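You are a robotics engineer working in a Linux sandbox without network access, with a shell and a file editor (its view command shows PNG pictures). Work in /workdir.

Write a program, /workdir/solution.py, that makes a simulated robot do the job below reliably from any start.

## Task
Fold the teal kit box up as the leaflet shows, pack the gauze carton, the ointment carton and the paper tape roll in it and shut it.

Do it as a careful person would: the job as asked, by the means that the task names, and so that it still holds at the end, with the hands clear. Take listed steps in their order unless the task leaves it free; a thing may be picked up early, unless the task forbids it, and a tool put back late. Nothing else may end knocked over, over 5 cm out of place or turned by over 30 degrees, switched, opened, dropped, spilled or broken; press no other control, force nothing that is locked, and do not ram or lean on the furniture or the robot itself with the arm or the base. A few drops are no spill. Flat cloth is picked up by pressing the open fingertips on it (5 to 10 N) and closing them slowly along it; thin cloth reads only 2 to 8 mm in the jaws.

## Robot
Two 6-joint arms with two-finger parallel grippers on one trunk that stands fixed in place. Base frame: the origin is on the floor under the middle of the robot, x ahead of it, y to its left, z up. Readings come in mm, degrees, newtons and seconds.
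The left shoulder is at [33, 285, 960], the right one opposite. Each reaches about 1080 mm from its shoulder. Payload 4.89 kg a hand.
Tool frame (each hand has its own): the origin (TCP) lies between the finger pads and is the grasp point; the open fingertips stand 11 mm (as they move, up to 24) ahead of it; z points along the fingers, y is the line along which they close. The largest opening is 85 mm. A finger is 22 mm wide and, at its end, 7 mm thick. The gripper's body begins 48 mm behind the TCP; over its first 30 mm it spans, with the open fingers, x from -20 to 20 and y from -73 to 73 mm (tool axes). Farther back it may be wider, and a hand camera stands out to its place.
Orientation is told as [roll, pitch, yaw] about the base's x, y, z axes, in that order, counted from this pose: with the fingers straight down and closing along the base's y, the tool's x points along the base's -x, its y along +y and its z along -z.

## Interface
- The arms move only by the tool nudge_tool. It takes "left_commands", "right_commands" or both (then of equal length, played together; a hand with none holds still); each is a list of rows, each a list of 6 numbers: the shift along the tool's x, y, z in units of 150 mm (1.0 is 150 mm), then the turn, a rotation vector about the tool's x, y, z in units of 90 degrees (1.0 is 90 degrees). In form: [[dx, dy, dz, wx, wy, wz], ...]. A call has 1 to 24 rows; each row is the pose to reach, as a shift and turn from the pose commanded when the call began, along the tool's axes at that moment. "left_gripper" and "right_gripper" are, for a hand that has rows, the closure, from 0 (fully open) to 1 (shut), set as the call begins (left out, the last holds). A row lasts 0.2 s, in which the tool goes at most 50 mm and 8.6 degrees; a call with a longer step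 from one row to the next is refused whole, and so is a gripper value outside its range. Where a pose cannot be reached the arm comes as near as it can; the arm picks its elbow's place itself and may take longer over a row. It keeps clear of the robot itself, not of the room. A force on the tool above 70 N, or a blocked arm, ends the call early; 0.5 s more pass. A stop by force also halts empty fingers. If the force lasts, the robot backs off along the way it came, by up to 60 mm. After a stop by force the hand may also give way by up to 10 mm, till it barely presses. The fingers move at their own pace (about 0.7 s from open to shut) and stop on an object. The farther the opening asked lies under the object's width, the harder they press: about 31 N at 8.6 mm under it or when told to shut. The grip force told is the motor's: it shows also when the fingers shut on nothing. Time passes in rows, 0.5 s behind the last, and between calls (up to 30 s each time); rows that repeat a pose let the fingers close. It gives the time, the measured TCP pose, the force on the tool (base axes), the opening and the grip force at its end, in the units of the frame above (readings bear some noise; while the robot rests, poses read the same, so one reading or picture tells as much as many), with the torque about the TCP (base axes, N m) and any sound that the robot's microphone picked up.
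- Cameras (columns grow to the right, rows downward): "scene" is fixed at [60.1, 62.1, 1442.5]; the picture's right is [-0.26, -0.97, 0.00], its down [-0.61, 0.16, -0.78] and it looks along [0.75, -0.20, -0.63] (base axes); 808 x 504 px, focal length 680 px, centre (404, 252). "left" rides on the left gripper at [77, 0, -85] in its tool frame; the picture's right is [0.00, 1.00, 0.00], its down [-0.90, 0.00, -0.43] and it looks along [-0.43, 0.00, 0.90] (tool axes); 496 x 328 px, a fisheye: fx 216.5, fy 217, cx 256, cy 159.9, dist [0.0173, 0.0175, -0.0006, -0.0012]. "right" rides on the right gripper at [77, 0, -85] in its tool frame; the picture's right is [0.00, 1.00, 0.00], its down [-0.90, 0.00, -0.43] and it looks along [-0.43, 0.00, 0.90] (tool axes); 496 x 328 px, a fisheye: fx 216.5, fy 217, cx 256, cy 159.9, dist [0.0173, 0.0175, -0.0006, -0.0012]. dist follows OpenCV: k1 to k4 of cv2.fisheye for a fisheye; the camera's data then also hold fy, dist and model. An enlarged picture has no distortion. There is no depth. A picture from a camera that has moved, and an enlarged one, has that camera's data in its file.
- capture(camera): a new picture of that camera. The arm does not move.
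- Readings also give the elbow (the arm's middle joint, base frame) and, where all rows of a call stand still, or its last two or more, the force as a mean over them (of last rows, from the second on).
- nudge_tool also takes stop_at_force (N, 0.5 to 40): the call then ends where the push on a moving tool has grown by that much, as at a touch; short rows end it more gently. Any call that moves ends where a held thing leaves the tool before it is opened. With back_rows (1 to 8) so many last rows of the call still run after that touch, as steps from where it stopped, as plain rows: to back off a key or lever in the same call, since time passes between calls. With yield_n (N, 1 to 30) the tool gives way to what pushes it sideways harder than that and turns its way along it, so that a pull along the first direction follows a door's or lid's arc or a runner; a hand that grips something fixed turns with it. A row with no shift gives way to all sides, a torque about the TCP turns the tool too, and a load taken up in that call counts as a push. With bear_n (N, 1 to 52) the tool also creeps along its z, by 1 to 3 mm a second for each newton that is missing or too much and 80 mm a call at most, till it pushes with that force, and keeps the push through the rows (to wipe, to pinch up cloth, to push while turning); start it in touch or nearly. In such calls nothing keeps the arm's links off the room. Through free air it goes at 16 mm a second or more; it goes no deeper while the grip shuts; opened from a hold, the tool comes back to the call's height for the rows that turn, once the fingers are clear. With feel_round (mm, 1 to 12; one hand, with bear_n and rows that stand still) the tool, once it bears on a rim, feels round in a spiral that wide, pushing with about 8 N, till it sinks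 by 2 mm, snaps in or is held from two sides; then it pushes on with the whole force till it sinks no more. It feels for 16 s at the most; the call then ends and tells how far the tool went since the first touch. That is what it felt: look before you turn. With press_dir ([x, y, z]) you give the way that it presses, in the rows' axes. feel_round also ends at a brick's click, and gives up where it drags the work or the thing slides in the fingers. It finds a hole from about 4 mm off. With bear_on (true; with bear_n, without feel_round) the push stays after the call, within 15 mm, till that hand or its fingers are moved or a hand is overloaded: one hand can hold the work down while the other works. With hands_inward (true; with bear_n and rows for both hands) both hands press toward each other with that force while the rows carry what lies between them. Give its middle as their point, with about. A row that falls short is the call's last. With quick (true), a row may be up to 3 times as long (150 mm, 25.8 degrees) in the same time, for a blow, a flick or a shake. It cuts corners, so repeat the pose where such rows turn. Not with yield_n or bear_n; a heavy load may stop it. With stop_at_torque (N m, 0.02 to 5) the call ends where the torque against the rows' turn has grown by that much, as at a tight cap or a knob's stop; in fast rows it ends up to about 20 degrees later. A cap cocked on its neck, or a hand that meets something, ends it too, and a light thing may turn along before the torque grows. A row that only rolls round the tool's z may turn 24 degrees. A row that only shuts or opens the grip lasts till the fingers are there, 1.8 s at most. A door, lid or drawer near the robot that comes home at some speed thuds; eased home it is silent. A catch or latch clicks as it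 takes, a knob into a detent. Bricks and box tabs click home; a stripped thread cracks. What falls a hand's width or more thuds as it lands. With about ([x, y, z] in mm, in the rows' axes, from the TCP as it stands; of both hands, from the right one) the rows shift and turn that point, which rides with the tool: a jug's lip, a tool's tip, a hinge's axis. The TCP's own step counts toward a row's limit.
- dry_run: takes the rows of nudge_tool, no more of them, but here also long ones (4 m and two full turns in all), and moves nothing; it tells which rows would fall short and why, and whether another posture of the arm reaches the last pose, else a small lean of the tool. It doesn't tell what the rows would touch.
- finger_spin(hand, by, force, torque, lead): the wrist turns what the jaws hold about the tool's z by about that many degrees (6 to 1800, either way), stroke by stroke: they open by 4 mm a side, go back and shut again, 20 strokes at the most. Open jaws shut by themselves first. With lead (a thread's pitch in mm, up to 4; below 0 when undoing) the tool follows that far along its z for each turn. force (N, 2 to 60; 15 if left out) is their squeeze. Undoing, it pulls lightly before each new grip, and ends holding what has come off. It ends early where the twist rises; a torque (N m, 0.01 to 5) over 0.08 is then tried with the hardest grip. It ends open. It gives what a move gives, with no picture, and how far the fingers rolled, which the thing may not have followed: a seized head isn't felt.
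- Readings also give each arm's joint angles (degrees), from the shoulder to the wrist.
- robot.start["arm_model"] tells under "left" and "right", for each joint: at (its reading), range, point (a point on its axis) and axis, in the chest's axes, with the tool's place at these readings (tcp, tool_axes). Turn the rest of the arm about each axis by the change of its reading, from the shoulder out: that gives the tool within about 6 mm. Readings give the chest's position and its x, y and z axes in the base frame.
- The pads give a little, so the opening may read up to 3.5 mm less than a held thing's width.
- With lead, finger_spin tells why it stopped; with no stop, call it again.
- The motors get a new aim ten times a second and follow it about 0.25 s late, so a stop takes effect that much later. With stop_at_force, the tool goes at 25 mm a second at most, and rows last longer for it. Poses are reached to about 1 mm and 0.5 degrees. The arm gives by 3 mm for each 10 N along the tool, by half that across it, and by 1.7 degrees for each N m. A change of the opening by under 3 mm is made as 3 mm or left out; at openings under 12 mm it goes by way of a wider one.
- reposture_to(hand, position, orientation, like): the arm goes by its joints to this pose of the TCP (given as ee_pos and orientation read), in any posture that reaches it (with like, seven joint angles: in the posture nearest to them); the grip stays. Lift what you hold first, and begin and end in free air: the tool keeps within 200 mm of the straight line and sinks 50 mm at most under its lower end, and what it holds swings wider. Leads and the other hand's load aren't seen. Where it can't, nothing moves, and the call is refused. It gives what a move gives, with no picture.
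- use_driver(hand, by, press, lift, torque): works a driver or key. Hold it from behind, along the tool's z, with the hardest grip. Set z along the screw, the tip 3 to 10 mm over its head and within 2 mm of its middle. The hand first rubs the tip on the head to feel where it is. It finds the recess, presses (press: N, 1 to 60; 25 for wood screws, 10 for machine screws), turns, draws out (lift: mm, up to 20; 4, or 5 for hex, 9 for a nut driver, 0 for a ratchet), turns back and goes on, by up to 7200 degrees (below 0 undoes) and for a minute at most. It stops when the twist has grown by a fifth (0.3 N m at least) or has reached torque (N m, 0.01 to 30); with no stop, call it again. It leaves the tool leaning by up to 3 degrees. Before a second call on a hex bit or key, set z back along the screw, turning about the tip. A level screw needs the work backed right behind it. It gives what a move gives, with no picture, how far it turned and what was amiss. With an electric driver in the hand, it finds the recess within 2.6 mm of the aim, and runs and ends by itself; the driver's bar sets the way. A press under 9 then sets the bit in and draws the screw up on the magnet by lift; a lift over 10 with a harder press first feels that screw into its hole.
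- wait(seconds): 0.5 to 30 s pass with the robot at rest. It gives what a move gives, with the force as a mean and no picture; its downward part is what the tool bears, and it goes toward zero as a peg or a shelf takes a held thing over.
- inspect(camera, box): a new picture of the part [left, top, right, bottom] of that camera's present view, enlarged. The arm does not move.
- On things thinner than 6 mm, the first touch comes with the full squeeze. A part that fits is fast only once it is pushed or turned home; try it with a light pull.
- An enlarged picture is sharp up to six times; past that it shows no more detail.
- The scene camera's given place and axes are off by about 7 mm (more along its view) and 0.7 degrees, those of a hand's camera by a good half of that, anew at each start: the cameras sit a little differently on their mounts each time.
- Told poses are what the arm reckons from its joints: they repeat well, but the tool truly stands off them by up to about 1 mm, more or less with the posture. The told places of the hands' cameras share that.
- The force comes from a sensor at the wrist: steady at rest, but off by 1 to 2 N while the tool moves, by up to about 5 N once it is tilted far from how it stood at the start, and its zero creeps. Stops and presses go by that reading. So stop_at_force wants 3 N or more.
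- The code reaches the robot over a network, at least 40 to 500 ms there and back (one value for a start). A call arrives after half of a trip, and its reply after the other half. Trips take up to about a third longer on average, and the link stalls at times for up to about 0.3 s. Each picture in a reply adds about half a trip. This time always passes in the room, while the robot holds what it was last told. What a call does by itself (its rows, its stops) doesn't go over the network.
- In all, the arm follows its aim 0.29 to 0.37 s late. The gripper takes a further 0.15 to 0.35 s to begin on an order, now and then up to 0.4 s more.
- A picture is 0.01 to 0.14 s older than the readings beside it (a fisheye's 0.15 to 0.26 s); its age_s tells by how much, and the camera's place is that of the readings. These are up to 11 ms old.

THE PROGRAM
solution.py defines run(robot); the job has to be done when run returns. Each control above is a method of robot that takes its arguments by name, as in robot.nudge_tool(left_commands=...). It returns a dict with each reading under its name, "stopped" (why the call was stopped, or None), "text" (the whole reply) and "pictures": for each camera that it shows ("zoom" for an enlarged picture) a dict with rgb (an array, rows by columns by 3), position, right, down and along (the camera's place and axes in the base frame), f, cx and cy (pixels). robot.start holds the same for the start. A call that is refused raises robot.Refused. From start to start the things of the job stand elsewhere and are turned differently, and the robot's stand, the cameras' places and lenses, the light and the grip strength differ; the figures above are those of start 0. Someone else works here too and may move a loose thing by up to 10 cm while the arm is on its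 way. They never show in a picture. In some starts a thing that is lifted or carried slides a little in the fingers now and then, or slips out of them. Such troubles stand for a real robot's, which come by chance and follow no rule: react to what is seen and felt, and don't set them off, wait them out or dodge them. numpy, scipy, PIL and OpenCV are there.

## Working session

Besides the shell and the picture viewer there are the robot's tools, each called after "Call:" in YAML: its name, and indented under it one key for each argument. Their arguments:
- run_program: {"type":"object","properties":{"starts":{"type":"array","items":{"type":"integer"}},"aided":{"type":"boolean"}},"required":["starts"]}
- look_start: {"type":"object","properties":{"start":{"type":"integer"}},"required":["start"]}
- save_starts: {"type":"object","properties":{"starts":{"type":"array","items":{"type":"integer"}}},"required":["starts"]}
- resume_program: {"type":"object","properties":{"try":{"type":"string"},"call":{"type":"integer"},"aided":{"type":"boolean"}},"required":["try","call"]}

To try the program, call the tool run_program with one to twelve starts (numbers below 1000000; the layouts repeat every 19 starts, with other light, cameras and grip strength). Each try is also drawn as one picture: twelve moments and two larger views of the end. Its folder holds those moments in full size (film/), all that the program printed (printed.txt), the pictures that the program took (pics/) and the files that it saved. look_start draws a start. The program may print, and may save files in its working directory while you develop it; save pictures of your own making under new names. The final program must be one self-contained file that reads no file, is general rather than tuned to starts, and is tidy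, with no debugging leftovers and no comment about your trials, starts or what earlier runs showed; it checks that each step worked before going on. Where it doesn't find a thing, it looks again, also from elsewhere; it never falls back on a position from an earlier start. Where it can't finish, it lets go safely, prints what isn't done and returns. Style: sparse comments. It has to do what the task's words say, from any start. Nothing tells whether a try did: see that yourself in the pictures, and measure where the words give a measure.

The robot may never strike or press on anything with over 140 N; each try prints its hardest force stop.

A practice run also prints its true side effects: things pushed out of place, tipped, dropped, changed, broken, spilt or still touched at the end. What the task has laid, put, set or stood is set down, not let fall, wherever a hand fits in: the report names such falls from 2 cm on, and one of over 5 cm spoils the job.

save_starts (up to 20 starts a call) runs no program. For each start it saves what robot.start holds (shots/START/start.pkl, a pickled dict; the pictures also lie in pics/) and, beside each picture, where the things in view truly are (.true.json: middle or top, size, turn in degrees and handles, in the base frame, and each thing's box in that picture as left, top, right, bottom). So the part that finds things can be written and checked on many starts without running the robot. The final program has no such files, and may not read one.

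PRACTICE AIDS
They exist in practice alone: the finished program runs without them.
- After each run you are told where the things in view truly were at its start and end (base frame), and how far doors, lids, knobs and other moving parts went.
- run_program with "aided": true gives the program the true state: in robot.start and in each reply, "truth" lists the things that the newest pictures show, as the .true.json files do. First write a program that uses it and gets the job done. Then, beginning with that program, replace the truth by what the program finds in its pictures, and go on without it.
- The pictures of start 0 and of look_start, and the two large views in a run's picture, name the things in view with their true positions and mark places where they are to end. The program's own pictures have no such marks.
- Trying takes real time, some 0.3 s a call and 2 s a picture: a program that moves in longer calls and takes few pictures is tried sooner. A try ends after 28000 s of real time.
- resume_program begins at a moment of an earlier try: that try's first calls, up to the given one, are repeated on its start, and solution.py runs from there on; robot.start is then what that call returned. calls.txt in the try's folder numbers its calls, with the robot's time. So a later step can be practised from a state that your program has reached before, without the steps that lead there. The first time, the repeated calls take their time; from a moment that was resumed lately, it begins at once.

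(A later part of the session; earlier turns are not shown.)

Call:
run_program:
  starts: [112,113,114,115,116,117,118,119,120,121,122,123]

```text
start 112: the program ran to its end; ended at 1295 s after 572 calls; force stops 0; side effects: none; picture: runs/074_start112/film.png
truly, at the start (base frame, mm): teal kit box middle [722.0, -195.0, 741.0], turned -123.0 degrees; gauze carton middle [1120.0, -386.0, 751.0], turned -177.0 degrees; teal kit box inside top [723.0, -196.0, 743.0], turned -123.0 degrees; ointment carton middle [955.0, -519.0, 750.0], turned 169.0 degrees; paper tape roll middle [620.0, 247.0, 749.0], turned 79.0 degrees; teal kit box left front ear middle [702.0, -43.0, 741.0], turned to -0.0 degrees (shut 90.0, open 0.0); teal kit box inner wall middle [594.0, -111.0, 741.0], turned to 0.0 degrees (shut 90.0, open 0.0); teal kit box wall top middle [617.0, -126.0, 741.0], turned to -0.0 degrees (shut 90.0, open 0.0); teal kit box right front ear middle [575.0, -236.0, 741.0], turned to -0.0 degrees (shut 90.0, open 0.0); teal kit box front wall middle [640.0, -141.0, 741.0], turned to -0.0 degrees (shut 90.0, open 0.0); teal kit box right side middle [658.0, -291.0, 741.0], turned to 0.0 degrees (shut 90.0, open 0.0); teal kit box right back ear middle [740.0, -345.0, 741.0], turned to 0.0 degrees (shut 90.0, open 0.0); teal kit box left side middle [786.0, -98.0, 741.0], turned to 0.0 degrees (shut 90.0, open 0.0); leaflet middle [929.0, 42.0, 873.0], turned -48.0 degrees
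truly, at the end (base frame, mm): teal kit box middle [563.0, -39.0, 741.0], turned -141.0 degrees; gauze carton middle [574.0, -6.0, 754.0], turned 128.0 degrees; teal kit box inside top [564.0, -41.0, 743.0], turned -141.0 degrees; ointment carton middle [599.0, -69.0, 753.0], turned -142.0 degrees
truly, parts that move: teal kit box left front ear turns from 90 (shut) to 0 (open) degrees: -0 at the start, -40.1 to 155.7 on the way, 89.6 at the end; teal kit box inner wall turns from 90 (shut) to 0 (open) degrees: 0 at the start, 0 to 109.3 on the way, 94 at the end; teal kit box wall top turns from 90 (shut) to 0 (open) degrees: -0 at the start, -0 to 98.6 on the way, 85.2 at the end; teal kit box right front ear turns from 90 (shut) to 0 (open) degrees: -0 at the start, -48.2 to 154.5 on the way, 89.6 at the end; teal kit box front wall turns from 90 (shut) to 0 (open) degrees: -0 at the start, -0 to 90.6 on the way, 89.4 at the end; teal kit box right side turns from 90 (shut) to 0 (open) degrees: 0 at the start, 0 to 151.6 on the way, 90.4 at the end; teal kit box right back ear turns from 90 (shut) to 0 (open) degrees: 0 at the start, -48.2 to 154.3 on the way, 89.6 at the end; teal kit box left side turns from 90 (shut) to 0 (open) degrees: 0 at the start, 0 to 149.5 on the way, 90.1 at the end
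A step has to be done again: the gauze carton met something on its way down.
The box is folded, packed and shut.

start 113: the program ran to its end; ended at 1387 s after 574 calls; force stops 0; side effects: none; picture: runs/074_start113/film.png
truly, at the start (base frame, mm): teal kit box middle [711.0, 257.0, 741.0], turned 118.0 degrees; gauze carton middle [941.0, 173.0, 751.0], turned 136.0 degrees; teal kit box inside top [710.0, 256.0, 743.0], turned 118.0 degrees; ointment carton middle [986.0, 287.0, 750.0], turned -116.0 degrees; paper tape roll middle [323.0, 236.0, 749.0], turned 96.0 degrees; leaflet middle [665.0, 534.0, 873.0], turned -3.0 degrees; teal kit box left lid wing middle [588.0, 74.0, 741.0], turned to 0.0 degrees (shut 90.0, open 0.0); teal kit box right back ear middle [571.0, 314.0, 741.0], turned to 0.0 degrees (shut 90.0, open 0.0); teal kit box right lid wing middle [490.0, 260.0, 741.0], turned to 0.0 degrees (shut 90.0, open 0.0); teal kit box right side middle [658.0, 360.0, 741.0], turned to 0.0 degrees (shut 90.0, open 0.0); teal kit box left back ear middle [678.0, 109.0, 741.0], turned to 0.0 degrees (shut 90.0, open 0.0); teal kit box lid flap middle [463.0, 127.0, 741.0], turned to 0.0 degrees (shut 90.0, open 0.0); teal kit box lid middle [542.0, 168.0, 741.0], turned to -0.0 degrees (shut 90.0, open 0.0); teal kit box back wall middle [624.0, 212.0, 741.0], turned to -0.0 degrees (shut 90.0, open 0.0); teal kit box right front ear middle [746.0, 406.0, 741.0], turned to -0.0 degrees (shut 90.0, open 0.0); teal kit box left side middle [765.0, 155.0, 741.0], turned to 0.0 degrees (shut 90.0, open 0.0)
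truly, at the end (base frame, mm): teal kit box middle [559.0, 220.0, 741.0], turned -95.0 degrees; gauze carton middle [541.0, 252.0, 754.0], turned 176.0 degrees; teal kit box inside top [560.0, 220.0, 743.0], turned -95.0 degrees; ointment carton middle [608.0, 226.0, 753.0], turned -94.0 degrees; paper tape roll middle [534.0, 185.0, 752.0], turned -149.0 degrees; teal kit box wall top middle [488.0, 226.0, 790.0], turned to 83.8 degrees (shut 90.0, open 0.0); teal kit box lid flap middle [496.0, 225.0, 773.0], turned to 88.0 degrees (shut 90.0, open 0.0); teal kit box front wall middle [485.0, 226.0, 766.0], turned to 89.4 degrees (shut 90.0, open 0.0); teal kit box inner wall middle [492.0, 225.0, 767.0], turned to 95.3 degrees (shut 90.0, open 0.0); teal kit box lid middle [566.0, 219.0, 791.0], turned to 91.5 degrees (shut 90.0, open 0.0); teal kit box left lid wing middle [570.0, 303.0, 773.0], turned to 98.2 degrees (shut 90.0, open 0.0); teal kit box left side middle [566.0, 311.0, 766.0], turned to 90.6 degrees (shut 90.0, open 0.0); teal kit box right front ear middle [483.0, 163.0, 766.0], turned to 89.6 degrees (shut 90.0, open 0.0)
truly, parts that move: teal kit box left lid wing turns from 90 (shut) to 0 (open) degrees: 0 at the start, 0 to 164.2 on the way, 98.2 at the end; teal kit box right back ear turns from 90 (shut) to 0 (open) degrees: 0 at the start, -22.3 to 156.9 on the way, 90.1 at the end; teal kit box right lid wing turns from 90 (shut) to 0 (open) degrees: 0 at the start, 0 to 160.2 on the way, 95.7 at the end; teal kit box right side turns from 90 (shut) to 0 (open) degrees: 0 at the start, 0 to 144.1 on the way, 89.2 at the end; teal kit box left back ear turns from 90 (shut) to 0 (open) degrees: 0 at the start, -51.8 to 154.5 on the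 way, 91.7 at the end; teal kit box lid flap turns from 90 (shut) to 0 (open) degrees: 0 at the start, 0 to 109.2 on the way, 88 at the end; teal kit box lid turns from 90 (shut) to 0 (open) degrees: -0 at the start, -2.7 to 91.5 on the way, 91.5 at the end; teal kit box back wall turns from 90 (shut) to 0 (open) degrees: -0 at the start, -0.8 to 90.6 on the way, 87.4 at the end
The box is folded, packed and shut.

start 114: the program ran to its end; ended at 1079 s after 500 calls; force stops 0; side effects: none; picture: runs/074_start114/film.png
truly, at the start (base frame, mm): teal kit box middle [728.0, -20.0, 741.0], turned -131.0 degrees; gauze carton middle [924.0, -357.0, 751.0], turned -38.0 degrees; teal kit box inside top [730.0, -21.0, 743.0], turned -131.0 degrees; ointment carton middle [1106.0, -297.0, 750.0], turned 153.0 degrees; paper tape roll middle [734.0, 243.0, 749.0], turned -72.0 degrees; teal kit box left front ear middle [728.0, 133.0, 741.0], turned to -0.0 degrees (shut 90.0, open 0.0); teal kit box inner wall middle [613.0, 79.0, 741.0], turned to 0.0 degrees (shut 90.0, open 0.0); teal kit box wall top middle [633.0, 62.0, 741.0], turned to -0.0 degrees (shut 90.0, open 0.0); teal kit box front wall middle [654.0, 44.0, 741.0], turned to -0.0 degrees (shut 90.0, open 0.0); teal kit box left side middle [804.0, 68.0, 741.0], turned to 0.0 degrees (shut 90.0, open 0.0); teal kit box right front ear middle [577.0, -42.0, 741.0], turned to -0.0 degrees (shut 90.0, open 0.0); teal kit box left back ear middle [878.0, 4.0, 741.0], turned to 0.0 degrees (shut 90.0, open 0.0); teal kit box right back ear middle [727.0, -171.0, 741.0], turned to 0.0 degrees (shut 90.0, open 0.0); teal kit box right side middle [653.0, -108.0, 741.0], turned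 to 0.0 degrees (shut 90.0, open 0.0); teal kit box back wall middle [803.0, -84.0, 741.0], turned to -0.0 degrees (shut 90.0, open 0.0); leaflet middle [1019.0, 102.0, 873.0], turned -44.0 degrees
truly, at the end (base frame, mm): teal kit box middle [666.0, -1.0, 741.0], turned -141.0 degrees; teal kit box inside top [667.0, -3.0, 743.0], turned -141.0 degrees
truly, parts that move: teal kit box left front ear turns from 90 (shut) to 0 (open) degrees: -0 at the start, -42.9 to 154.8 on the way, 89.6 at the end; teal kit box inner wall turns from 90 (shut) to 0 (open) degrees: 0 at the start, 0 to 109.1 on the way, 94.1 at the end; teal kit box wall top turns from 90 (shut) to 0 (open) degrees: -0 at the start, -0 to 98.5 on the way, 85 at the end; teal kit box front wall turns from 90 (shut) to 0 (open) degrees: -0 at the start, -0 to 90.7 on the way, 89.4 at the end; teal kit box left side turns from 90 (shut) to 0 (open) degrees: 0 at the start, 0 to 150.2 on the way, 90.1 at the end; teal kit box right front ear turns from 90 (shut) to 0 (open) degrees: -0 at the start, -41.3 to 158 on the way, 89.6 at the end; teal kit box left back ear turns from 90 (shut) to 0 (open) degrees: 0 at the start, -42.8 to 155.2 on the way, 90 at the end; teal kit box right back ear turns from 90 (shut) to 0 (open) degrees: 0 at the start, -41.2 to 154.5 on the way, 90.4 at the end
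The box is folded, packed and shut.

start 115: the program ran to its end; ended at 1301 s after 604 calls; force stops 0; side effects: none; picture: runs/074_start115/film.png
truly, at the start (base frame, mm): teal kit box middle [726.0, -142.0, 741.0], turned 52.0 degrees; gauze carton middle [911.0, -460.0, 751.0], turned 143.0 degrees; teal kit box inside top [725.0, -141.0, 743.0], turned 52.0 degrees; ointment carton middle [1048.0, -430.0, 750.0], turned -166.0 degrees; paper tape roll middle [417.0, 70.0, 749.0], turned 71.0 degrees; teal kit box lid flap middle [507.0, 32.0, 741.0], turned to 0.0 degrees (shut 90.0, open 0.0); teal kit box right lid wing middle [639.0, 61.0, 741.0], turned to 0.0 degrees (shut 90.0, open 0.0); teal kit box lid middle [576.0, -23.0, 741.0], turned to 0.0 degrees (shut 90.0, open 0.0); teal kit box right back ear middle [721.0, 9.0, 741.0], turned to 0.0 degrees (shut 90.0, open 0.0); teal kit box left side middle [655.0, -233.0, 741.0], turned to 0.0 degrees (shut 90.0, open 0.0); teal kit box left back ear middle [578.0, -172.0, 741.0], turned to 0.0 degrees (shut 90.0, open 0.0); teal kit box back wall middle [649.0, -81.0, 741.0], turned to -0.0 degrees (shut 90.0, open 0.0); teal kit box left lid wing middle [509.0, -104.0, 741.0], turned to 0.0 degrees (shut 90.0, open 0.0); teal kit box left front ear middle [733.0, -294.0, 741.0], turned to -0.0 degrees (shut 90.0, open 0.0); teal kit box right side middle [798.0, -51.0, 741.0], turned to 0.0 degrees (shut 90.0, open 0.0)
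truly, at the end (base frame, mm): teal kit box middle [605.0, -85.0, 741.0], turned -139.0 degrees; gauze carton middle [616.0, -52.0, 754.0], turned 132.0 degrees; teal kit box inside top [606.0, -87.0, 743.0], turned -139.0 degrees; ointment carton middle [632.0, -128.0, 753.0], turned 42.0 degrees; paper tape roll middle [577.0, -99.0, 752.0], turned -67.0 degrees
truly, parts that move: teal kit box lid flap turns from 90 (shut) to 0 (open) degrees: 0 at the start, 0 to 108.2 on the way, 87.4 at the end; teal kit box right lid wing turns from 90 (shut) to 0 (open) degrees: 0 at the start, 0 to 160.6 on the way, 95.7 at the end; teal kit box lid turns from 90 (shut) to 0 (open) degrees: 0 at the start, -2.6 to 92.2 on the way, 92.2 at the end; teal kit box right back ear turns from 90 (shut) to 0 (open) degrees: 0 at the start, -27.9 to 153.7 on the way, 89.4 at the end; teal kit box left side turns from 90 (shut) to 0 (open) degrees: 0 at the start, 0 to 150.4 on the way, 90.1 at the end; teal kit box left back ear turns from 90 (shut) to 0 (open) degrees: 0 at the start, -43.8 to 154.6 on the way, 91.8 at the end; teal kit box back wall turns from 90 (shut) to 0 (open) degrees: -0 at the start, -0.4 to 90.6 on the way, 87.4 at the end; teal kit box left lid wing turns from 90 (shut) to 0 (open) degrees: 0 at the start, 0 to 166.1 on the way, 99.3 at the end
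The gauze carton has to be taken anew: stopped in row 16 (right hand): the held thing left the tool.
The box is folded, packed and shut.

start 116: the program ran to its end; ended at 1220 s after 509 calls; force stops 0; side effects: none; picture: runs/074_start116/film.png
truly, at the start (base frame, mm): teal kit box middle [619.0, 316.0, 741.0], turned -83.0 degrees; gauze carton middle [994.0, 304.0, 751.0], turned 133.0 degrees; teal kit box inside top [621.0, 316.0, 743.0], turned -83.0 degrees; ointment carton middle [920.0, 549.0, 750.0], turned -51.0 degrees; paper tape roll middle [391.0, 340.0, 749.0], turned 145.0 degrees; teal kit box right front ear middle [534.0, 189.0, 741.0], turned to -0.0 degrees (shut 90.0, open 0.0); teal kit box left front ear middle [505.0, 418.0, 741.0], turned to -0.0 degrees (shut 90.0, open 0.0); leaflet middle [640.0, 646.0, 873.0], turned 1.0 degrees; teal kit box left side middle [604.0, 431.0, 741.0], turned to 0.0 degrees (shut 90.0, open 0.0); teal kit box right side middle [633.0, 201.0, 741.0], turned to 0.0 degrees (shut 90.0, open 0.0); teal kit box inner wall middle [468.0, 297.0, 741.0], turned to 0.0 degrees (shut 90.0, open 0.0); teal kit box wall top middle [494.0, 300.0, 741.0], turned to -0.0 degrees (shut 90.0, open 0.0); teal kit box front wall middle [521.0, 303.0, 741.0], turned to -0.0 degrees (shut 90.0, open 0.0); teal kit box left back ear middle [701.0, 443.0, 741.0], turned to 0.0 degrees (shut 90.0, open 0.0); teal kit box right back ear middle [730.0, 214.0, 741.0], turned to 0.0 degrees (shut 90.0, open 0.0); teal kit box back wall middle [716.0, 328.0, 741.0], turned to -0.0 degrees (shut 90.0, open 0.0)
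truly, at the end (base frame, mm): teal kit box middle [534.0, 318.0, 741.0], turned -94.0 degrees; gauze carton middle [518.0, 349.0, 754.0], turned 176.0 degrees; teal kit box inside top [535.0, 318.0, 743.0], turned -94.0 degrees; ointment carton middle [584.0, 322.0, 753.0], turned 86.0 degrees; teal kit box wall top middle [463.0, 323.0, 790.0], turned to 85.9 degrees (shut 90.0, open 0.0); teal kit box left front ear middle [468.0, 385.0, 765.0], turned to 89.6 degrees (shut 90.0, open 0.0); teal kit box lid middle [541.0, 317.0, 786.0], turned to 95.1 degrees (shut 90.0, open 0.0); teal kit box front wall middle [460.0, 323.0, 766.0], turned to 89.4 degrees (shut 90.0, open 0.0); teal kit box inner wall middle [467.0, 323.0, 766.0], turned to 93.2 degrees (shut 90.0, open 0.0); teal kit box lid flap middle [471.0, 322.0, 763.0], turned to 84.6 degrees (shut 90.0, open 0.0); teal kit box left lid wing middle [545.0, 402.0, 768.0], turned to 97.6 degrees (shut 90.0, open 0.0); teal kit box left side middle [541.0, 409.0, 766.0], turned to 90.2 degrees (shut 90.0, open 0.0); teal kit box right front ear middle [458.0, 261.0, 765.0], turned to 89.6 degrees (shut 90.0, open 0.0); teal kit box left back ear middle [609.0, 377.0, 765.0], turned to 89.8 degrees (shut 90.0, open 0.0)
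truly, parts that move: teal kit box right front ear turns from 90 (shut) to 0 (open) degrees: -0 at the start, -50.1 to 156.4 on the way, 89.6 at the end; teal kit box left front ear turns from 90 (shut) to 0 (open) degrees: -0 at the start, -43.2 to 156.7 on the way, 89.6 at the end; teal kit box left side turns from 90 (shut) to 0 (open) degrees: 0 at the start, 0 to 150.3 on the way, 90.2 at the end; teal kit box right side turns from 90 (shut) to 0 (open) degrees: 0 at the start, 0 to 152.1 on the way, 91.1 at the end; teal kit box inner wall turns from 90 (shut) to 0 (open) degrees: 0 at the start, 0 to 109 on the way, 93.2 at the end; teal kit box wall top turns from 90 (shut) to 0 (open) degrees: -0 at the start, -0 to 98.7 on the way, 85.9 at the end; teal kit box front wall turns from 90 (shut) to 0 (open) degrees: -0 at the start, -0 to 90.7 on the way, 89.4 at the end; teal kit box left back ear turns from 90 (shut) to 0 (open) degrees: 0 at the start, -43.2 to 152.6 on the way, 89.8 at the end
The box is folded, packed and shut.

start 117: the program ran to its end; ended at 1271 s after 547 calls; force stops 0; side effects: none; picture: runs/074_start117/film.png
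truly, at the start (base frame, mm): teal kit box middle [751.0, -277.0, 741.0], turned 50.0 degrees; gauze carton middle [889.0, -529.0, 751.0], turned -103.0 degrees; teal kit box inside top [750.0, -276.0, 743.0], turned 50.0 degrees; ointment carton middle [1030.0, -400.0, 750.0], turned -166.0 degrees; paper tape roll middle [512.0, 142.0, 749.0], turned -93.0 degrees; teal kit box lid flap middle [535.0, -99.0, 741.0], turned to 0.0 degrees (shut 90.0, open 0.0); teal kit box right lid wing middle [668.0, -72.0, 741.0], turned to 0.0 degrees (shut 90.0, open 0.0); teal kit box lid middle [604.0, -155.0, 741.0], turned to 0.0 degrees (shut 90.0, open 0.0); teal kit box left back ear middle [602.0, -304.0, 741.0], turned to 0.0 degrees (shut 90.0, open 0.0); teal kit box left side middle [677.0, -366.0, 741.0], turned to 0.0 degrees (shut 90.0, open 0.0); leaflet middle [862.0, -47.0, 873.0], turned -42.0 degrees; teal kit box left lid wing middle [534.0, -235.0, 741.0], turned to 0.0 degrees (shut 90.0, open 0.0); teal kit box right back ear middle [749.0, -126.0, 741.0], turned to 0.0 degrees (shut 90.0, open 0.0); teal kit box back wall middle [675.0, -215.0, 741.0], turned to -0.0 degrees (shut 90.0, open 0.0); teal kit box left front ear middle [754.0, -430.0, 741.0], turned to -0.0 degrees (shut 90.0, open 0.0)
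truly, at the end (base frame, mm): teal kit box middle [627.0, -248.0, 741.0], turned -139.0 degrees; gauze carton middle [636.0, -215.0, 754.0], turned -48.0 degrees; teal kit box inside top [628.0, -250.0, 743.0], turned -139.0 degrees; ointment carton middle [664.0, -278.0, 753.0], turned -138.0 degrees; paper tape roll middle [599.0, -264.0, 752.0], turned 98.0 degrees; teal kit box right lid wing middle [566.0, -308.0, 770.0], turned to 95.3 degrees (shut 90.0, open 0.0); teal kit box right side middle [558.0, -309.0, 766.0], turned to 89.4 degrees (shut 90.0, open 0.0); teal kit box right front ear middle [533.0, -236.0, 766.0], turned to 89.6 degrees (shut 90.0, open 0.0)
truly, parts that move: teal kit box lid flap turns from 90 (shut) to 0 (open) degrees: 0 at the start, 0 to 105.7 on the way, 86.2 at the end; teal kit box right lid wing turns from 90 (shut) to 0 (open) degrees: 0 at the start, 0 to 159.7 on the way, 95.3 at the end; teal kit box lid turns from 90 (shut) to 0 (open) degrees: 0 at the start, -2.6 to 93.5 on the way, 93.5 at the end; teal kit box left back ear turns from 90 (shut) to 0 (open) degrees: 0 at the start, -41.7 to 155.4 on the way, 91.5 at the end; teal kit box left side turns from 90 (shut) to 0 (open) degrees: 0 at the start, 0 to 149.9 on the way, 90.3 at the end; teal kit box left lid wing turns from 90 (shut) to 0 (open) degrees: 0 at the start, 0 to 161.1 on the way, 96.3 at the end; teal kit box right back ear turns from 90 (shut) to 0 (open) degrees: 0 at the start, -24.7 to 157.5 on the way, 91 at the end; teal kit box back wall turns from 90 (shut) to 0 (open) degrees: -0 at the start, -0.3 to 90.6 on the way, 87.6 at the end
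The box is folded, packed and shut.

start 118: the program ran to its end; ended at 1270 s after 575 calls; force stops 0; side effects: none; picture: runs/074_start118/film.png
truly, at the start (base frame, mm): teal kit box middle [702.0, -165.0, 741.0], turned -154.0 degrees; gauze carton middle [1035.0, -276.0, 751.0], turned -159.0 degrees; teal kit box inside top [703.0, -167.0, 743.0], turned -154.0 degrees; ointment carton middle [947.0, -488.0, 750.0], turned -118.0 degrees; paper tape roll middle [535.0, 17.0, 749.0], turned -116.0 degrees; teal kit box inner wall middle [635.0, -28.0, 741.0], turned to -0.0 degrees (shut 90.0, open 0.0); teal kit box wall top middle [647.0, -52.0, 741.0], turned to -0.0 degrees (shut 90.0, open 0.0); teal kit box front wall middle [659.0, -77.0, 741.0], turned to -0.0 degrees (shut 90.0, open 0.0); teal kit box right back ear middle [641.0, -304.0, 741.0], turned to 0.0 degrees (shut 90.0, open 0.0); teal kit box right front ear middle [554.0, -126.0, 741.0], turned to -0.0 degrees (shut 90.0, open 0.0); teal kit box right lid wing middle [693.0, -386.0, 741.0], turned to 0.0 degrees (shut 90.0, open 0.0); teal kit box right side middle [598.0, -216.0, 741.0], turned to 0.0 degrees (shut 90.0, open 0.0); teal kit box left front ear middle [762.0, -25.0, 741.0], turned to -0.0 degrees (shut 90.0, open 0.0); teal kit box left side middle [806.0, -115.0, 741.0], turned to 0.0 degrees (shut 90.0, open 0.0); teal kit box back wall middle [745.0, -254.0, 741.0], turned to -0.0 degrees (shut 90.0, open 0.0); teal kit box lid middle [786.0, -337.0, 741.0], turned to -0.0 degrees (shut 90.0, open 0.0)
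truly, at the end (base frame, mm): teal kit box middle [574.0, -53.0, 741.0], turned -140.0 degrees; gauze carton middle [583.0, -20.0, 754.0], turned -50.0 degrees; teal kit box inside top [575.0, -55.0, 743.0], turned -140.0 degrees; ointment carton middle [610.0, -83.0, 753.0], turned -140.0 degrees; paper tape roll middle [539.0, -71.0, 752.0], turned 73.0 degrees
truly, parts that move: teal kit box inner wall turns from 90 (shut) to 0 (open) degrees: -0 at the start, -0 to 108.8 on the way, 94.8 at the end; teal kit box wall top turns from 90 (shut) to 0 (open) degrees: -0 at the start, -0 to 98.5 on the way, 84.3 at the end; teal kit box front wall turns from 90 (shut) to 0 (open) degrees: -0 at the start, -0 to 90.6 on the way, 89.4 at the end; teal kit box right back ear turns from 90 (shut) to 0 (open) degrees: 0 at the start, -45.1 to 154 on the way, 90 at the end; teal kit box right front ear turns from 90 (shut) to 0 (open) degrees: -0 at the start, -45.1 to 153 on the way, 89.6 at the end; teal kit box right lid wing turns from 90 (shut) to 0 (open) degrees: 0 at the start, 0 to 163.5 on the way, 97.7 at the end; teal kit box right side turns from 90 (shut) to 0 (open) degrees: 0 at the start, 0 to 150.7 on the way, 90.2 at the end; teal kit box left front ear turns from 90 (shut) to 0 (open) degrees: -0 at the start, -29.2 to 154 on the way, 89.6 at the end
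The box is folded, packed and shut.

start 119: the program ran to its end; ended at 1853 s after 869 calls; force stops 1, the hardest at 70 N; side effects: none; picture: runs/074_start119/film.png
truly, at the start (base frame, mm): teal kit box middle [658.0, -114.0, 741.0], turned -145.0 degrees; gauze carton middle [851.0, -414.0, 751.0], turned 4.0 degrees; teal kit box inside top [659.0, -116.0, 743.0], turned -145.0 degrees; ointment carton middle [1011.0, -365.0, 750.0], turned -116.0 degrees; paper tape roll middle [417.0, 71.0, 749.0], turned -15.0 degrees; teal kit box right lid wing middle [683.0, -334.0, 741.0], turned to 0.0 degrees (shut 90.0, open 0.0); teal kit box right back ear middle [619.0, -261.0, 741.0], turned to 0.0 degrees (shut 90.0, open 0.0); teal kit box left front ear middle [695.0, 34.0, 741.0], turned to -0.0 degrees (shut 90.0, open 0.0); teal kit box lid middle [768.0, -271.0, 741.0], turned to 0.0 degrees (shut 90.0, open 0.0); teal kit box inner wall middle [570.0, 11.0, 741.0], turned to 0.0 degrees (shut 90.0, open 0.0); teal kit box lid flap middle [819.0, -343.0, 741.0], turned to 0.0 degrees (shut 90.0, open 0.0); teal kit box wall top middle [586.0, -12.0, 741.0], turned to -0.0 degrees (shut 90.0, open 0.0); teal kit box right side middle [563.0, -181.0, 741.0], turned to 0.0 degrees (shut 90.0, open 0.0); teal kit box front wall middle [601.0, -34.0, 741.0], turned to -0.0 degrees (shut 90.0, open 0.0); teal kit box back wall middle [714.0, -195.0, 741.0], turned to -0.0 degrees (shut 90.0, open 0.0); teal kit box left side middle [752.0, -48.0, 741.0], turned to 0.0 degrees (shut 90.0, open 0.0)
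truly, at the end (base frame, mm): teal kit box middle [1018.0, -403.0, 741.0], turned 89.0 degrees; gauze carton middle [1052.0, -481.0, 770.0], turned 179.0 degrees; teal kit box inside top [1016.0, -403.0, 743.0], turned 89.0 degrees; ointment carton middle [1050.0, -511.0, 750.0], turned 179.0 degrees; paper tape roll middle [417.0, 71.0, 749.0], turned -15.0 degrees
truly, parts that move: teal kit box right lid wing turns from 90 (shut) to 0 (open) degrees: 0 at the start, 0 to 160.5 on the way, 95.9 at the end; teal kit box right back ear turns from 90 (shut) to 0 (open) degrees: 0 at the start, -45.1 to 153.8 on the way, 91.3 at the end; teal kit box left front ear turns from 90 (shut) to 0 (open) degrees: -0 at the start, -42.4 to 156.5 on the way, 89.6 at the end; teal kit box lid turns from 90 (shut) to 0 (open) degrees: 0 at the start, -1.1 to 0 on the way, -1 at the end; teal kit box inner wall turns from 90 (shut) to 0 (open) degrees: 0 at the start, -0.1 to 109 on the way, 94.8 at the end; teal kit box lid flap turns from 90 (shut) to 0 (open) degrees: 0 at the start, 0 to 110.2 on the way, 64.5 at the end; teal kit box wall top turns from 90 (shut) to 0 (open) degrees: -0 at the start, -0 to 98.6 on the way, 84.3 at the end; teal kit box right side turns from 90 (shut) to 0 (open) degrees: 0 at the start, 0 to 150.7 on the way, 90.3 at the end
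A step has to be done again: stopped in row 17 (left hand): the force on the tool passed its limit at 70 N (the readings are from after the stop).
The gauze carton has to be taken anew: stopped in row 24 (right hand): the held thing left the tool.
A step has to be done again: the gauze carton could not be moved.
A step has to be done again: the arms cannot reach that.
A step has to be done again: the arms cannot reach that.
A step has to be done again: the arms cannot reach that.
A step has to be done again: the arms cannot reach that.
A step has to be done again: the arms cannot reach that.
Stopped: the arms cannot reach that. Not done: packing the gauze carton, packing the ointment carton, packing the paper tape roll, shutting the box.

start 120: the program ran to its end; ended at 1631 s after 630 calls; force stops 0; side effects: none; picture: runs/074_start120/film.png
truly, at the start (base frame, mm): teal kit box middle [658.0, 308.0, 741.0], turned -110.0 degrees; gauze carton middle [1040.0, 215.0, 751.0], turned 32.0 degrees; teal kit box inside top [660.0, 307.0, 743.0], turned -110.0 degrees; ointment carton middle [1008.0, 353.0, 750.0], turned 58.0 degrees; paper tape roll middle [430.0, 224.0, 749.0], turned -3.0 degrees; leaflet middle [749.0, 594.0, 873.0], turned 1.0 degrees; teal kit box left front ear middle [605.0, 451.0, 741.0], turned to -0.0 degrees (shut 90.0, open 0.0); teal kit box left side middle [699.0, 416.0, 741.0], turned to 0.0 degrees (shut 90.0, open 0.0); teal kit box front wall middle [566.0, 342.0, 741.0], turned to -0.0 degrees (shut 90.0, open 0.0); teal kit box wall top middle [541.0, 351.0, 741.0], turned to -0.0 degrees (shut 90.0, open 0.0); teal kit box inner wall middle [515.0, 361.0, 741.0], turned to 0.0 degrees (shut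 90.0, open 0.0); teal kit box left back ear middle [790.0, 382.0, 741.0], turned to 0.0 degrees (shut 90.0, open 0.0); teal kit box right side middle [618.0, 199.0, 741.0], turned to 0.0 degrees (shut 90.0, open 0.0); teal kit box back wall middle [751.0, 273.0, 741.0], turned to -0.0 degrees (shut 90.0, open 0.0); teal kit box right back ear middle [710.0, 165.0, 741.0], turned to 0.0 degrees (shut 90.0, open 0.0); teal kit box right front ear middle [525.0, 234.0, 741.0], turned to -0.0 degrees (shut 90.0, open 0.0)
truly, at the end (base frame, mm): teal kit box middle [562.0, 268.0, 741.0], turned -95.0 degrees; teal kit box inside top [564.0, 268.0, 743.0], turned -95.0 degrees; teal kit box wall top middle [492.0, 274.0, 790.0], turned to 83.4 degrees (shut 90.0, open 0.0); teal kit box lid flap middle [500.0, 274.0, 769.0], turned to 86.9 degrees (shut 90.0, open 0.0); teal kit box front wall middle [488.0, 275.0, 766.0], turned to 89.4 degrees (shut 90.0, open 0.0); teal kit box inner wall middle [495.0, 274.0, 767.0], turned to 95.7 degrees (shut 90.0, open 0.0); teal kit box lid middle [569.0, 268.0, 789.0], turned to 92.8 degrees (shut 90.0, open 0.0); teal kit box left side middle [570.0, 360.0, 766.0], turned to 89.2 degrees (shut 90.0, open 0.0)
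truly, parts that move: teal kit box left front ear turns from 90 (shut) to 0 (open) degrees: -0 at the start, -27.9 to 150.9 on the way, 89.6 at the end; teal kit box left side turns from 90 (shut) to 0 (open) degrees: 0 at the start, 0 to 146.6 on the way, 89.2 at the end; teal kit box front wall turns from 90 (shut) to 0 (open) degrees: -0 at the start, -0 to 90.7 on the way, 89.4 at the end; teal kit box wall top turns from 90 (shut) to 0 (open) degrees: -0 at the start, -0 to 98.5 on the way, 83.4 at the end; teal kit box inner wall turns from 90 (shut) to 0 (open) degrees: 0 at the start, 0 to 109.6 on the way, 95.7 at the end; teal kit box left back ear turns from 90 (shut) to 0 (open) degrees: 0 at the start, -27.9 to 157.1 on the way, 89.4 at the end; teal kit box right side turns from 90 (shut) to 0 (open) degrees: 0 at the start, 0 to 150.4 on the way, 90.1 at the end; teal kit box back wall turns from 90 (shut) to 0 (open) degrees: -0 at the start, -0 to 90.6 on the way, 87.5 at the end
The gauze carton has to be taken anew: the fingers are empty.
The box is folded, packed and shut.

start 121: the program ran to its end; ended at 1041 s after 507 calls; force stops 0; side effects: none; picture: runs/074_start121/film.png
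truly, at the start (base frame, mm): teal kit box middle [678.0, -135.0, 741.0], turned -134.0 degrees; gauze carton middle [1075.0, -367.0, 751.0], turned -148.0 degrees; teal kit box inside top [679.0, -137.0, 743.0], turned -134.0 degrees; ointment carton middle [970.0, -340.0, 750.0], turned 92.0 degrees; paper tape roll middle [483.0, 8.0, 749.0], turned -152.0 degrees; teal kit box left front ear middle [687.0, 17.0, 741.0], turned to -0.0 degrees (shut 90.0, open 0.0); teal kit box inner wall middle [569.0, -29.0, 741.0], turned to 0.0 degrees (shut 90.0, open 0.0); teal kit box wall top middle [588.0, -48.0, 741.0], turned to -0.0 degrees (shut 90.0, open 0.0); teal kit box front wall middle [608.0, -67.0, 741.0], turned to -0.0 degrees (shut 90.0, open 0.0); teal kit box left side middle [759.0, -52.0, 741.0], turned to 0.0 degrees (shut 90.0, open 0.0); teal kit box right side middle [598.0, -219.0, 741.0], turned to 0.0 degrees (shut 90.0, open 0.0); teal kit box right back ear middle [668.0, -286.0, 741.0], turned to 0.0 degrees (shut 90.0, open 0.0); teal kit box right front ear middle [526.0, -149.0, 741.0], turned to -0.0 degrees (shut 90.0, open 0.0); leaflet middle [919.0, -18.0, 873.0], turned -48.0 degrees; teal kit box right lid wing middle [745.0, -346.0, 741.0], turned to 0.0 degrees (shut 90.0, open 0.0); teal kit box left back ear middle [829.0, -120.0, 741.0], turned to 0.0 degrees (shut 90.0, open 0.0)
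truly, at the end (base frame, mm): teal kit box middle [619.0, -277.0, 741.0], turned -135.0 degrees; gauze carton middle [1075.0, -367.0, 751.0], turned -148.0 degrees; teal kit box inside top [620.0, -279.0, 743.0], turned -135.0 degrees; ointment carton middle [970.0, -340.0, 750.0], turned 92.0 degrees; paper tape roll middle [475.0, 130.0, 749.0], turned 73.0 degrees; teal kit box right side middle [554.0, -342.0, 766.0], turned to 90.2 degrees (shut 90.0, open 0.0); teal kit box wall top middle [569.0, -227.0, 790.0], turned to 84.1 degrees (shut 90.0, open 0.0)
truly, parts that move: teal kit box left front ear turns from 90 (shut) to 0 (open) degrees: -0 at the start, -22.4 to 155.9 on the way, 89.6 at the end; teal kit box inner wall turns from 90 (shut) to 0 (open) degrees: 0 at the start, 0 to 108.8 on the way, 95 at the end; teal kit box wall top turns from 90 (shut) to 0 (open) degrees: -0 at the start, -0 to 98.8 on the way, 84.1 at the end; teal kit box front wall turns from 90 (shut) to 0 (open) degrees: -0 at the start, -0 to 90.7 on the way, 89.4 at the end; teal kit box left side turns from 90 (shut) to 0 (open) degrees: 0 at the start, 0 to 144.1 on the way, 88.9 at the end; teal kit box right side turns from 90 (shut) to 0 (open) degrees: 0 at the start, 0 to 150.4 on the way, 90.2 at the end; teal kit box right back ear turns from 90 (shut) to 0 (open) degrees: 0 at the start, -43.7 to 154.1 on the way, 91.6 at the end; teal kit box right front ear turns from 90 (shut) to 0 (open) degrees: -0 at the start, -43.7 to 153.1 on the way, 89.6 at the end
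A step has to be done again: the gauze carton is out of reach.
A step has to be done again: the gauze carton is out of reach.
A step has to be done again: the gauze carton is out of reach.
A step has to be done again: the gauze carton is out of reach.
A step has to be done again: the gauze carton is out of reach.
A step has to be done again: the gauze carton is out of reach.
Stopped: the gauze carton is out of reach. Not done: packing the gauze carton, packing the ointment carton, packing the paper tape roll, shutting the box.

start 122: the program ran to its end; ended at 1293 s after 548 calls; force stops 0; side effects: none; picture: runs/074_start122/film.png
truly, at the start (base frame, mm): teal kit box middle [763.0, -186.0, 741.0], turned -125.0 degrees; gauze carton middle [871.0, -464.0, 751.0], turned 9.0 degrees; teal kit box inside top [764.0, -187.0, 743.0], turned -125.0 degrees; ointment carton middle [1028.0, -454.0, 750.0], turned 164.0 degrees; paper tape roll middle [563.0, 143.0, 749.0], turned 117.0 degrees; teal kit box inner wall middle [638.0, -98.0, 741.0], turned to 0.0 degrees (shut 90.0, open 0.0); teal kit box left front ear middle [748.0, -34.0, 741.0], turned to -0.0 degrees (shut 90.0, open 0.0); teal kit box wall top middle [660.0, -113.0, 741.0], turned to -0.0 degrees (shut 90.0, open 0.0); teal kit box front wall middle [683.0, -129.0, 741.0], turned to -0.0 degrees (shut 90.0, open 0.0); teal kit box right front ear middle [614.0, -222.0, 741.0], turned to -0.0 degrees (shut 90.0, open 0.0); teal kit box right side middle [695.0, -280.0, 741.0], turned to 0.0 degrees (shut 90.0, open 0.0); teal kit box left side middle [830.0, -92.0, 741.0], turned to 0.0 degrees (shut 90.0, open 0.0); leaflet middle [951.0, 29.0, 873.0], turned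 -45.0 degrees; teal kit box right back ear middle [775.0, -337.0, 741.0], turned to 0.0 degrees (shut 90.0, open 0.0); teal kit box left back ear middle [909.0, -149.0, 741.0], turned to 0.0 degrees (shut 90.0, open 0.0); teal kit box back wall middle [843.0, -243.0, 741.0], turned to -0.0 degrees (shut 90.0, open 0.0)
truly, at the end (base frame, mm): teal kit box middle [573.0, -53.0, 741.0], turned -140.0 degrees; gauze carton middle [584.0, -19.0, 754.0], turned -49.0 degrees; teal kit box inside top [575.0, -54.0, 743.0], turned -140.0 degrees; ointment carton middle [610.0, -81.0, 753.0], turned -139.0 degrees; paper tape roll middle [536.0, -72.0, 752.0], turned 128.0 degrees
truly, parts that move: teal kit box inner wall turns from 90 (shut) to 0 (open) degrees: 0 at the start, 0 to 108.8 on the way, 95.3 at the end; teal kit box left front ear turns from 90 (shut) to 0 (open) degrees: -0 at the start, -39.1 to 152.6 on the way, 89.6 at the end; teal kit box wall top turns from 90 (shut) to 0 (open) degrees: -0 at the start, -0 to 98.5 on the way, 83.8 at the end; teal kit box front wall turns from 90 (shut) to 0 (open) degrees: -0 at the start, -0 to 90.6 on the way, 89.4 at the end; teal kit box right front ear turns from 90 (shut) to 0 (open) degrees: -0 at the start, -43.7 to 153.6 on the way, 89.6 at the end; teal kit box right side turns from 90 (shut) to 0 (open) degrees: 0 at the start, 0 to 150.3 on the way, 90.1 at the end; teal kit box left side turns from 90 (shut) to 0 (open) degrees: 0 at the start, 0 to 149.2 on the way, 90 at the end; teal kit box right back ear turns from 90 (shut) to 0 (open) degrees: 0 at the start, -43.7 to 154.4 on the way, 89.7 at the end
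The box is folded, packed and shut.

start 123: the program ran to its end; ended at 1200 s after 526 calls; force stops 0; side effects: none; picture: runs/074_start123/film.png
truly, at the start (base frame, mm): teal kit box middle [627.0, -231.0, 741.0], turned -130.0 degrees; gauze carton middle [1020.0, -331.0, 751.0], turned -65.0 degrees; teal kit box inside top [628.0, -232.0, 743.0], turned -130.0 degrees; ointment carton middle [965.0, -560.0, 750.0], turned 39.0 degrees; paper tape roll middle [572.0, 0.0, 749.0], turned 17.0 degrees; teal kit box right lid wing middle [708.0, -437.0, 741.0], turned to 0.0 degrees (shut 90.0, open 0.0); teal kit box right back ear middle [628.0, -383.0, 741.0], turned to 0.0 degrees (shut 90.0, open 0.0); teal kit box right side middle [553.0, -320.0, 741.0], turned to 0.0 degrees (shut 90.0, open 0.0); teal kit box lid middle [774.0, -354.0, 741.0], turned to -0.0 degrees (shut 90.0, open 0.0); teal kit box back wall middle [702.0, -295.0, 741.0], turned to -0.0 degrees (shut 90.0, open 0.0); teal kit box lid flap middle [841.0, -411.0, 741.0], turned to 0.0 degrees (shut 90.0, open 0.0); teal kit box left front ear middle [625.0, -79.0, 741.0], turned to -0.0 degrees (shut 90.0, open 0.0); teal kit box right front ear middle [476.0, -256.0, 741.0], turned to -0.0 degrees (shut 90.0, open 0.0); teal kit box inner wall middle [510.0, -133.0, 741.0], turned to 0.0 degrees (shut 90.0, open 0.0); teal kit box wall top middle [531.0, -151.0, 741.0], turned to -0.0 degrees (shut 90.0, open 0.0); teal kit box left lid wing middle [844.0, -276.0, 741.0], turned to 0.0 degrees (shut 90.0, open 0.0)
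truly, at the end (base frame, mm): teal kit box middle [630.0, -243.0, 741.0], turned -138.0 degrees; gauze carton middle [638.0, -209.0, 754.0], turned 42.0 degrees; teal kit box inside top [631.0, -244.0, 743.0], turned -138.0 degrees; ointment carton middle [669.0, -274.0, 753.0], turned 42.0 degrees; paper tape roll middle [600.0, -258.0, 752.0], turned -122.0 degrees; teal kit box right lid wing middle [569.0, -303.0, 771.0], turned to 95.1 degrees (shut 90.0, open 0.0); teal kit box right side middle [562.0, -304.0, 766.0], turned to 90.2 degrees (shut 90.0, open 0.0)
truly, parts that move: teal kit box right lid wing turns from 90 (shut) to 0 (open) degrees: 0 at the start, 0 to 159.3 on the way, 95.1 at the end; teal kit box right back ear turns from 90 (shut) to 0 (open) degrees: 0 at the start, -45.3 to 156 on the way, 89.8 at the end; teal kit box right side turns from 90 (shut) to 0 (open) degrees: 0 at the start, 0 to 150.8 on the way, 90.2 at the end; teal kit box lid turns from 90 (shut) to 0 (open) degrees: -0 at the start, -2.7 to 92.9 on the way, 92.9 at the end; teal kit box back wall turns from 90 (shut) to 0 (open) degrees: -0 at the start, -0 to 90.6 on the way, 87.4 at the end; teal kit box lid flap turns from 90 (shut) to 0 (open) degrees: 0 at the start, 0 to 107.2 on the way, 86.7 at the end; teal kit box left front ear turns from 90 (shut) to 0 (open) degrees: -0 at the start, -22.4 to 154.4 on the way, 89.6 at the end; teal kit box right front ear turns from 90 (shut) to 0 (open) degrees: -0 at the start, -45.4 to 155 on the way, 89.6 at the end
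The box is folded, packed and shut.
```

```bash
cd /workdir
ls runs/074_start119 runs/074_start119/film; ls runs/074_start119/pics | wc -l; cat runs/074_start119/printed.txt | cut -c1-160; tail -3 runs/074_start121/calls.txt; head -5 runs/074_start119/calls.txt
```

```text
runs/074_start119:
calls.txt
film
film.png
pics
printed.txt
solution.py

runs/074_start119/film:
00_0s.png
01_52s.png
02_137s.png
03_224s.png
04_363s.png
05_577s.png
06_936s.png
07_1103s.png
08_1336s.png
09_1572s.png
10_1719s.png
11_1853s.png
746
A step has to be done again: stopped in row 17 (left hand): the force on the tool passed its limit at 70 N (the readings are from after the stop).
The gauze carton has to be taken anew: stopped in row 24 (right hand): the held thing left the tool.
A step has to be done again: the gauze carton could not be moved.
A step has to be done again: the arms cannot reach that.
A step has to be done again: the arms cannot reach that.
A step has to be done again: the arms cannot reach that.
A step has to be done again: the arms cannot reach that.
A step has to be done again: the arms cannot reach that.
Stopped: the arms cannot reach that. Not done: packing the gauze carton, packing the ointment carton, packing the paper tape roll, shutting the box.
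505 1030.2 s inspect
506 1036.6 s nudge_tool
507 1041.3 s nudge_tool
1 6.4 s nudge_tool
2 9.2 s nudge_tool
3 11.9 s nudge_tool
4 17.6 s nudge_tool
5 19.1 s nudge_tool
```

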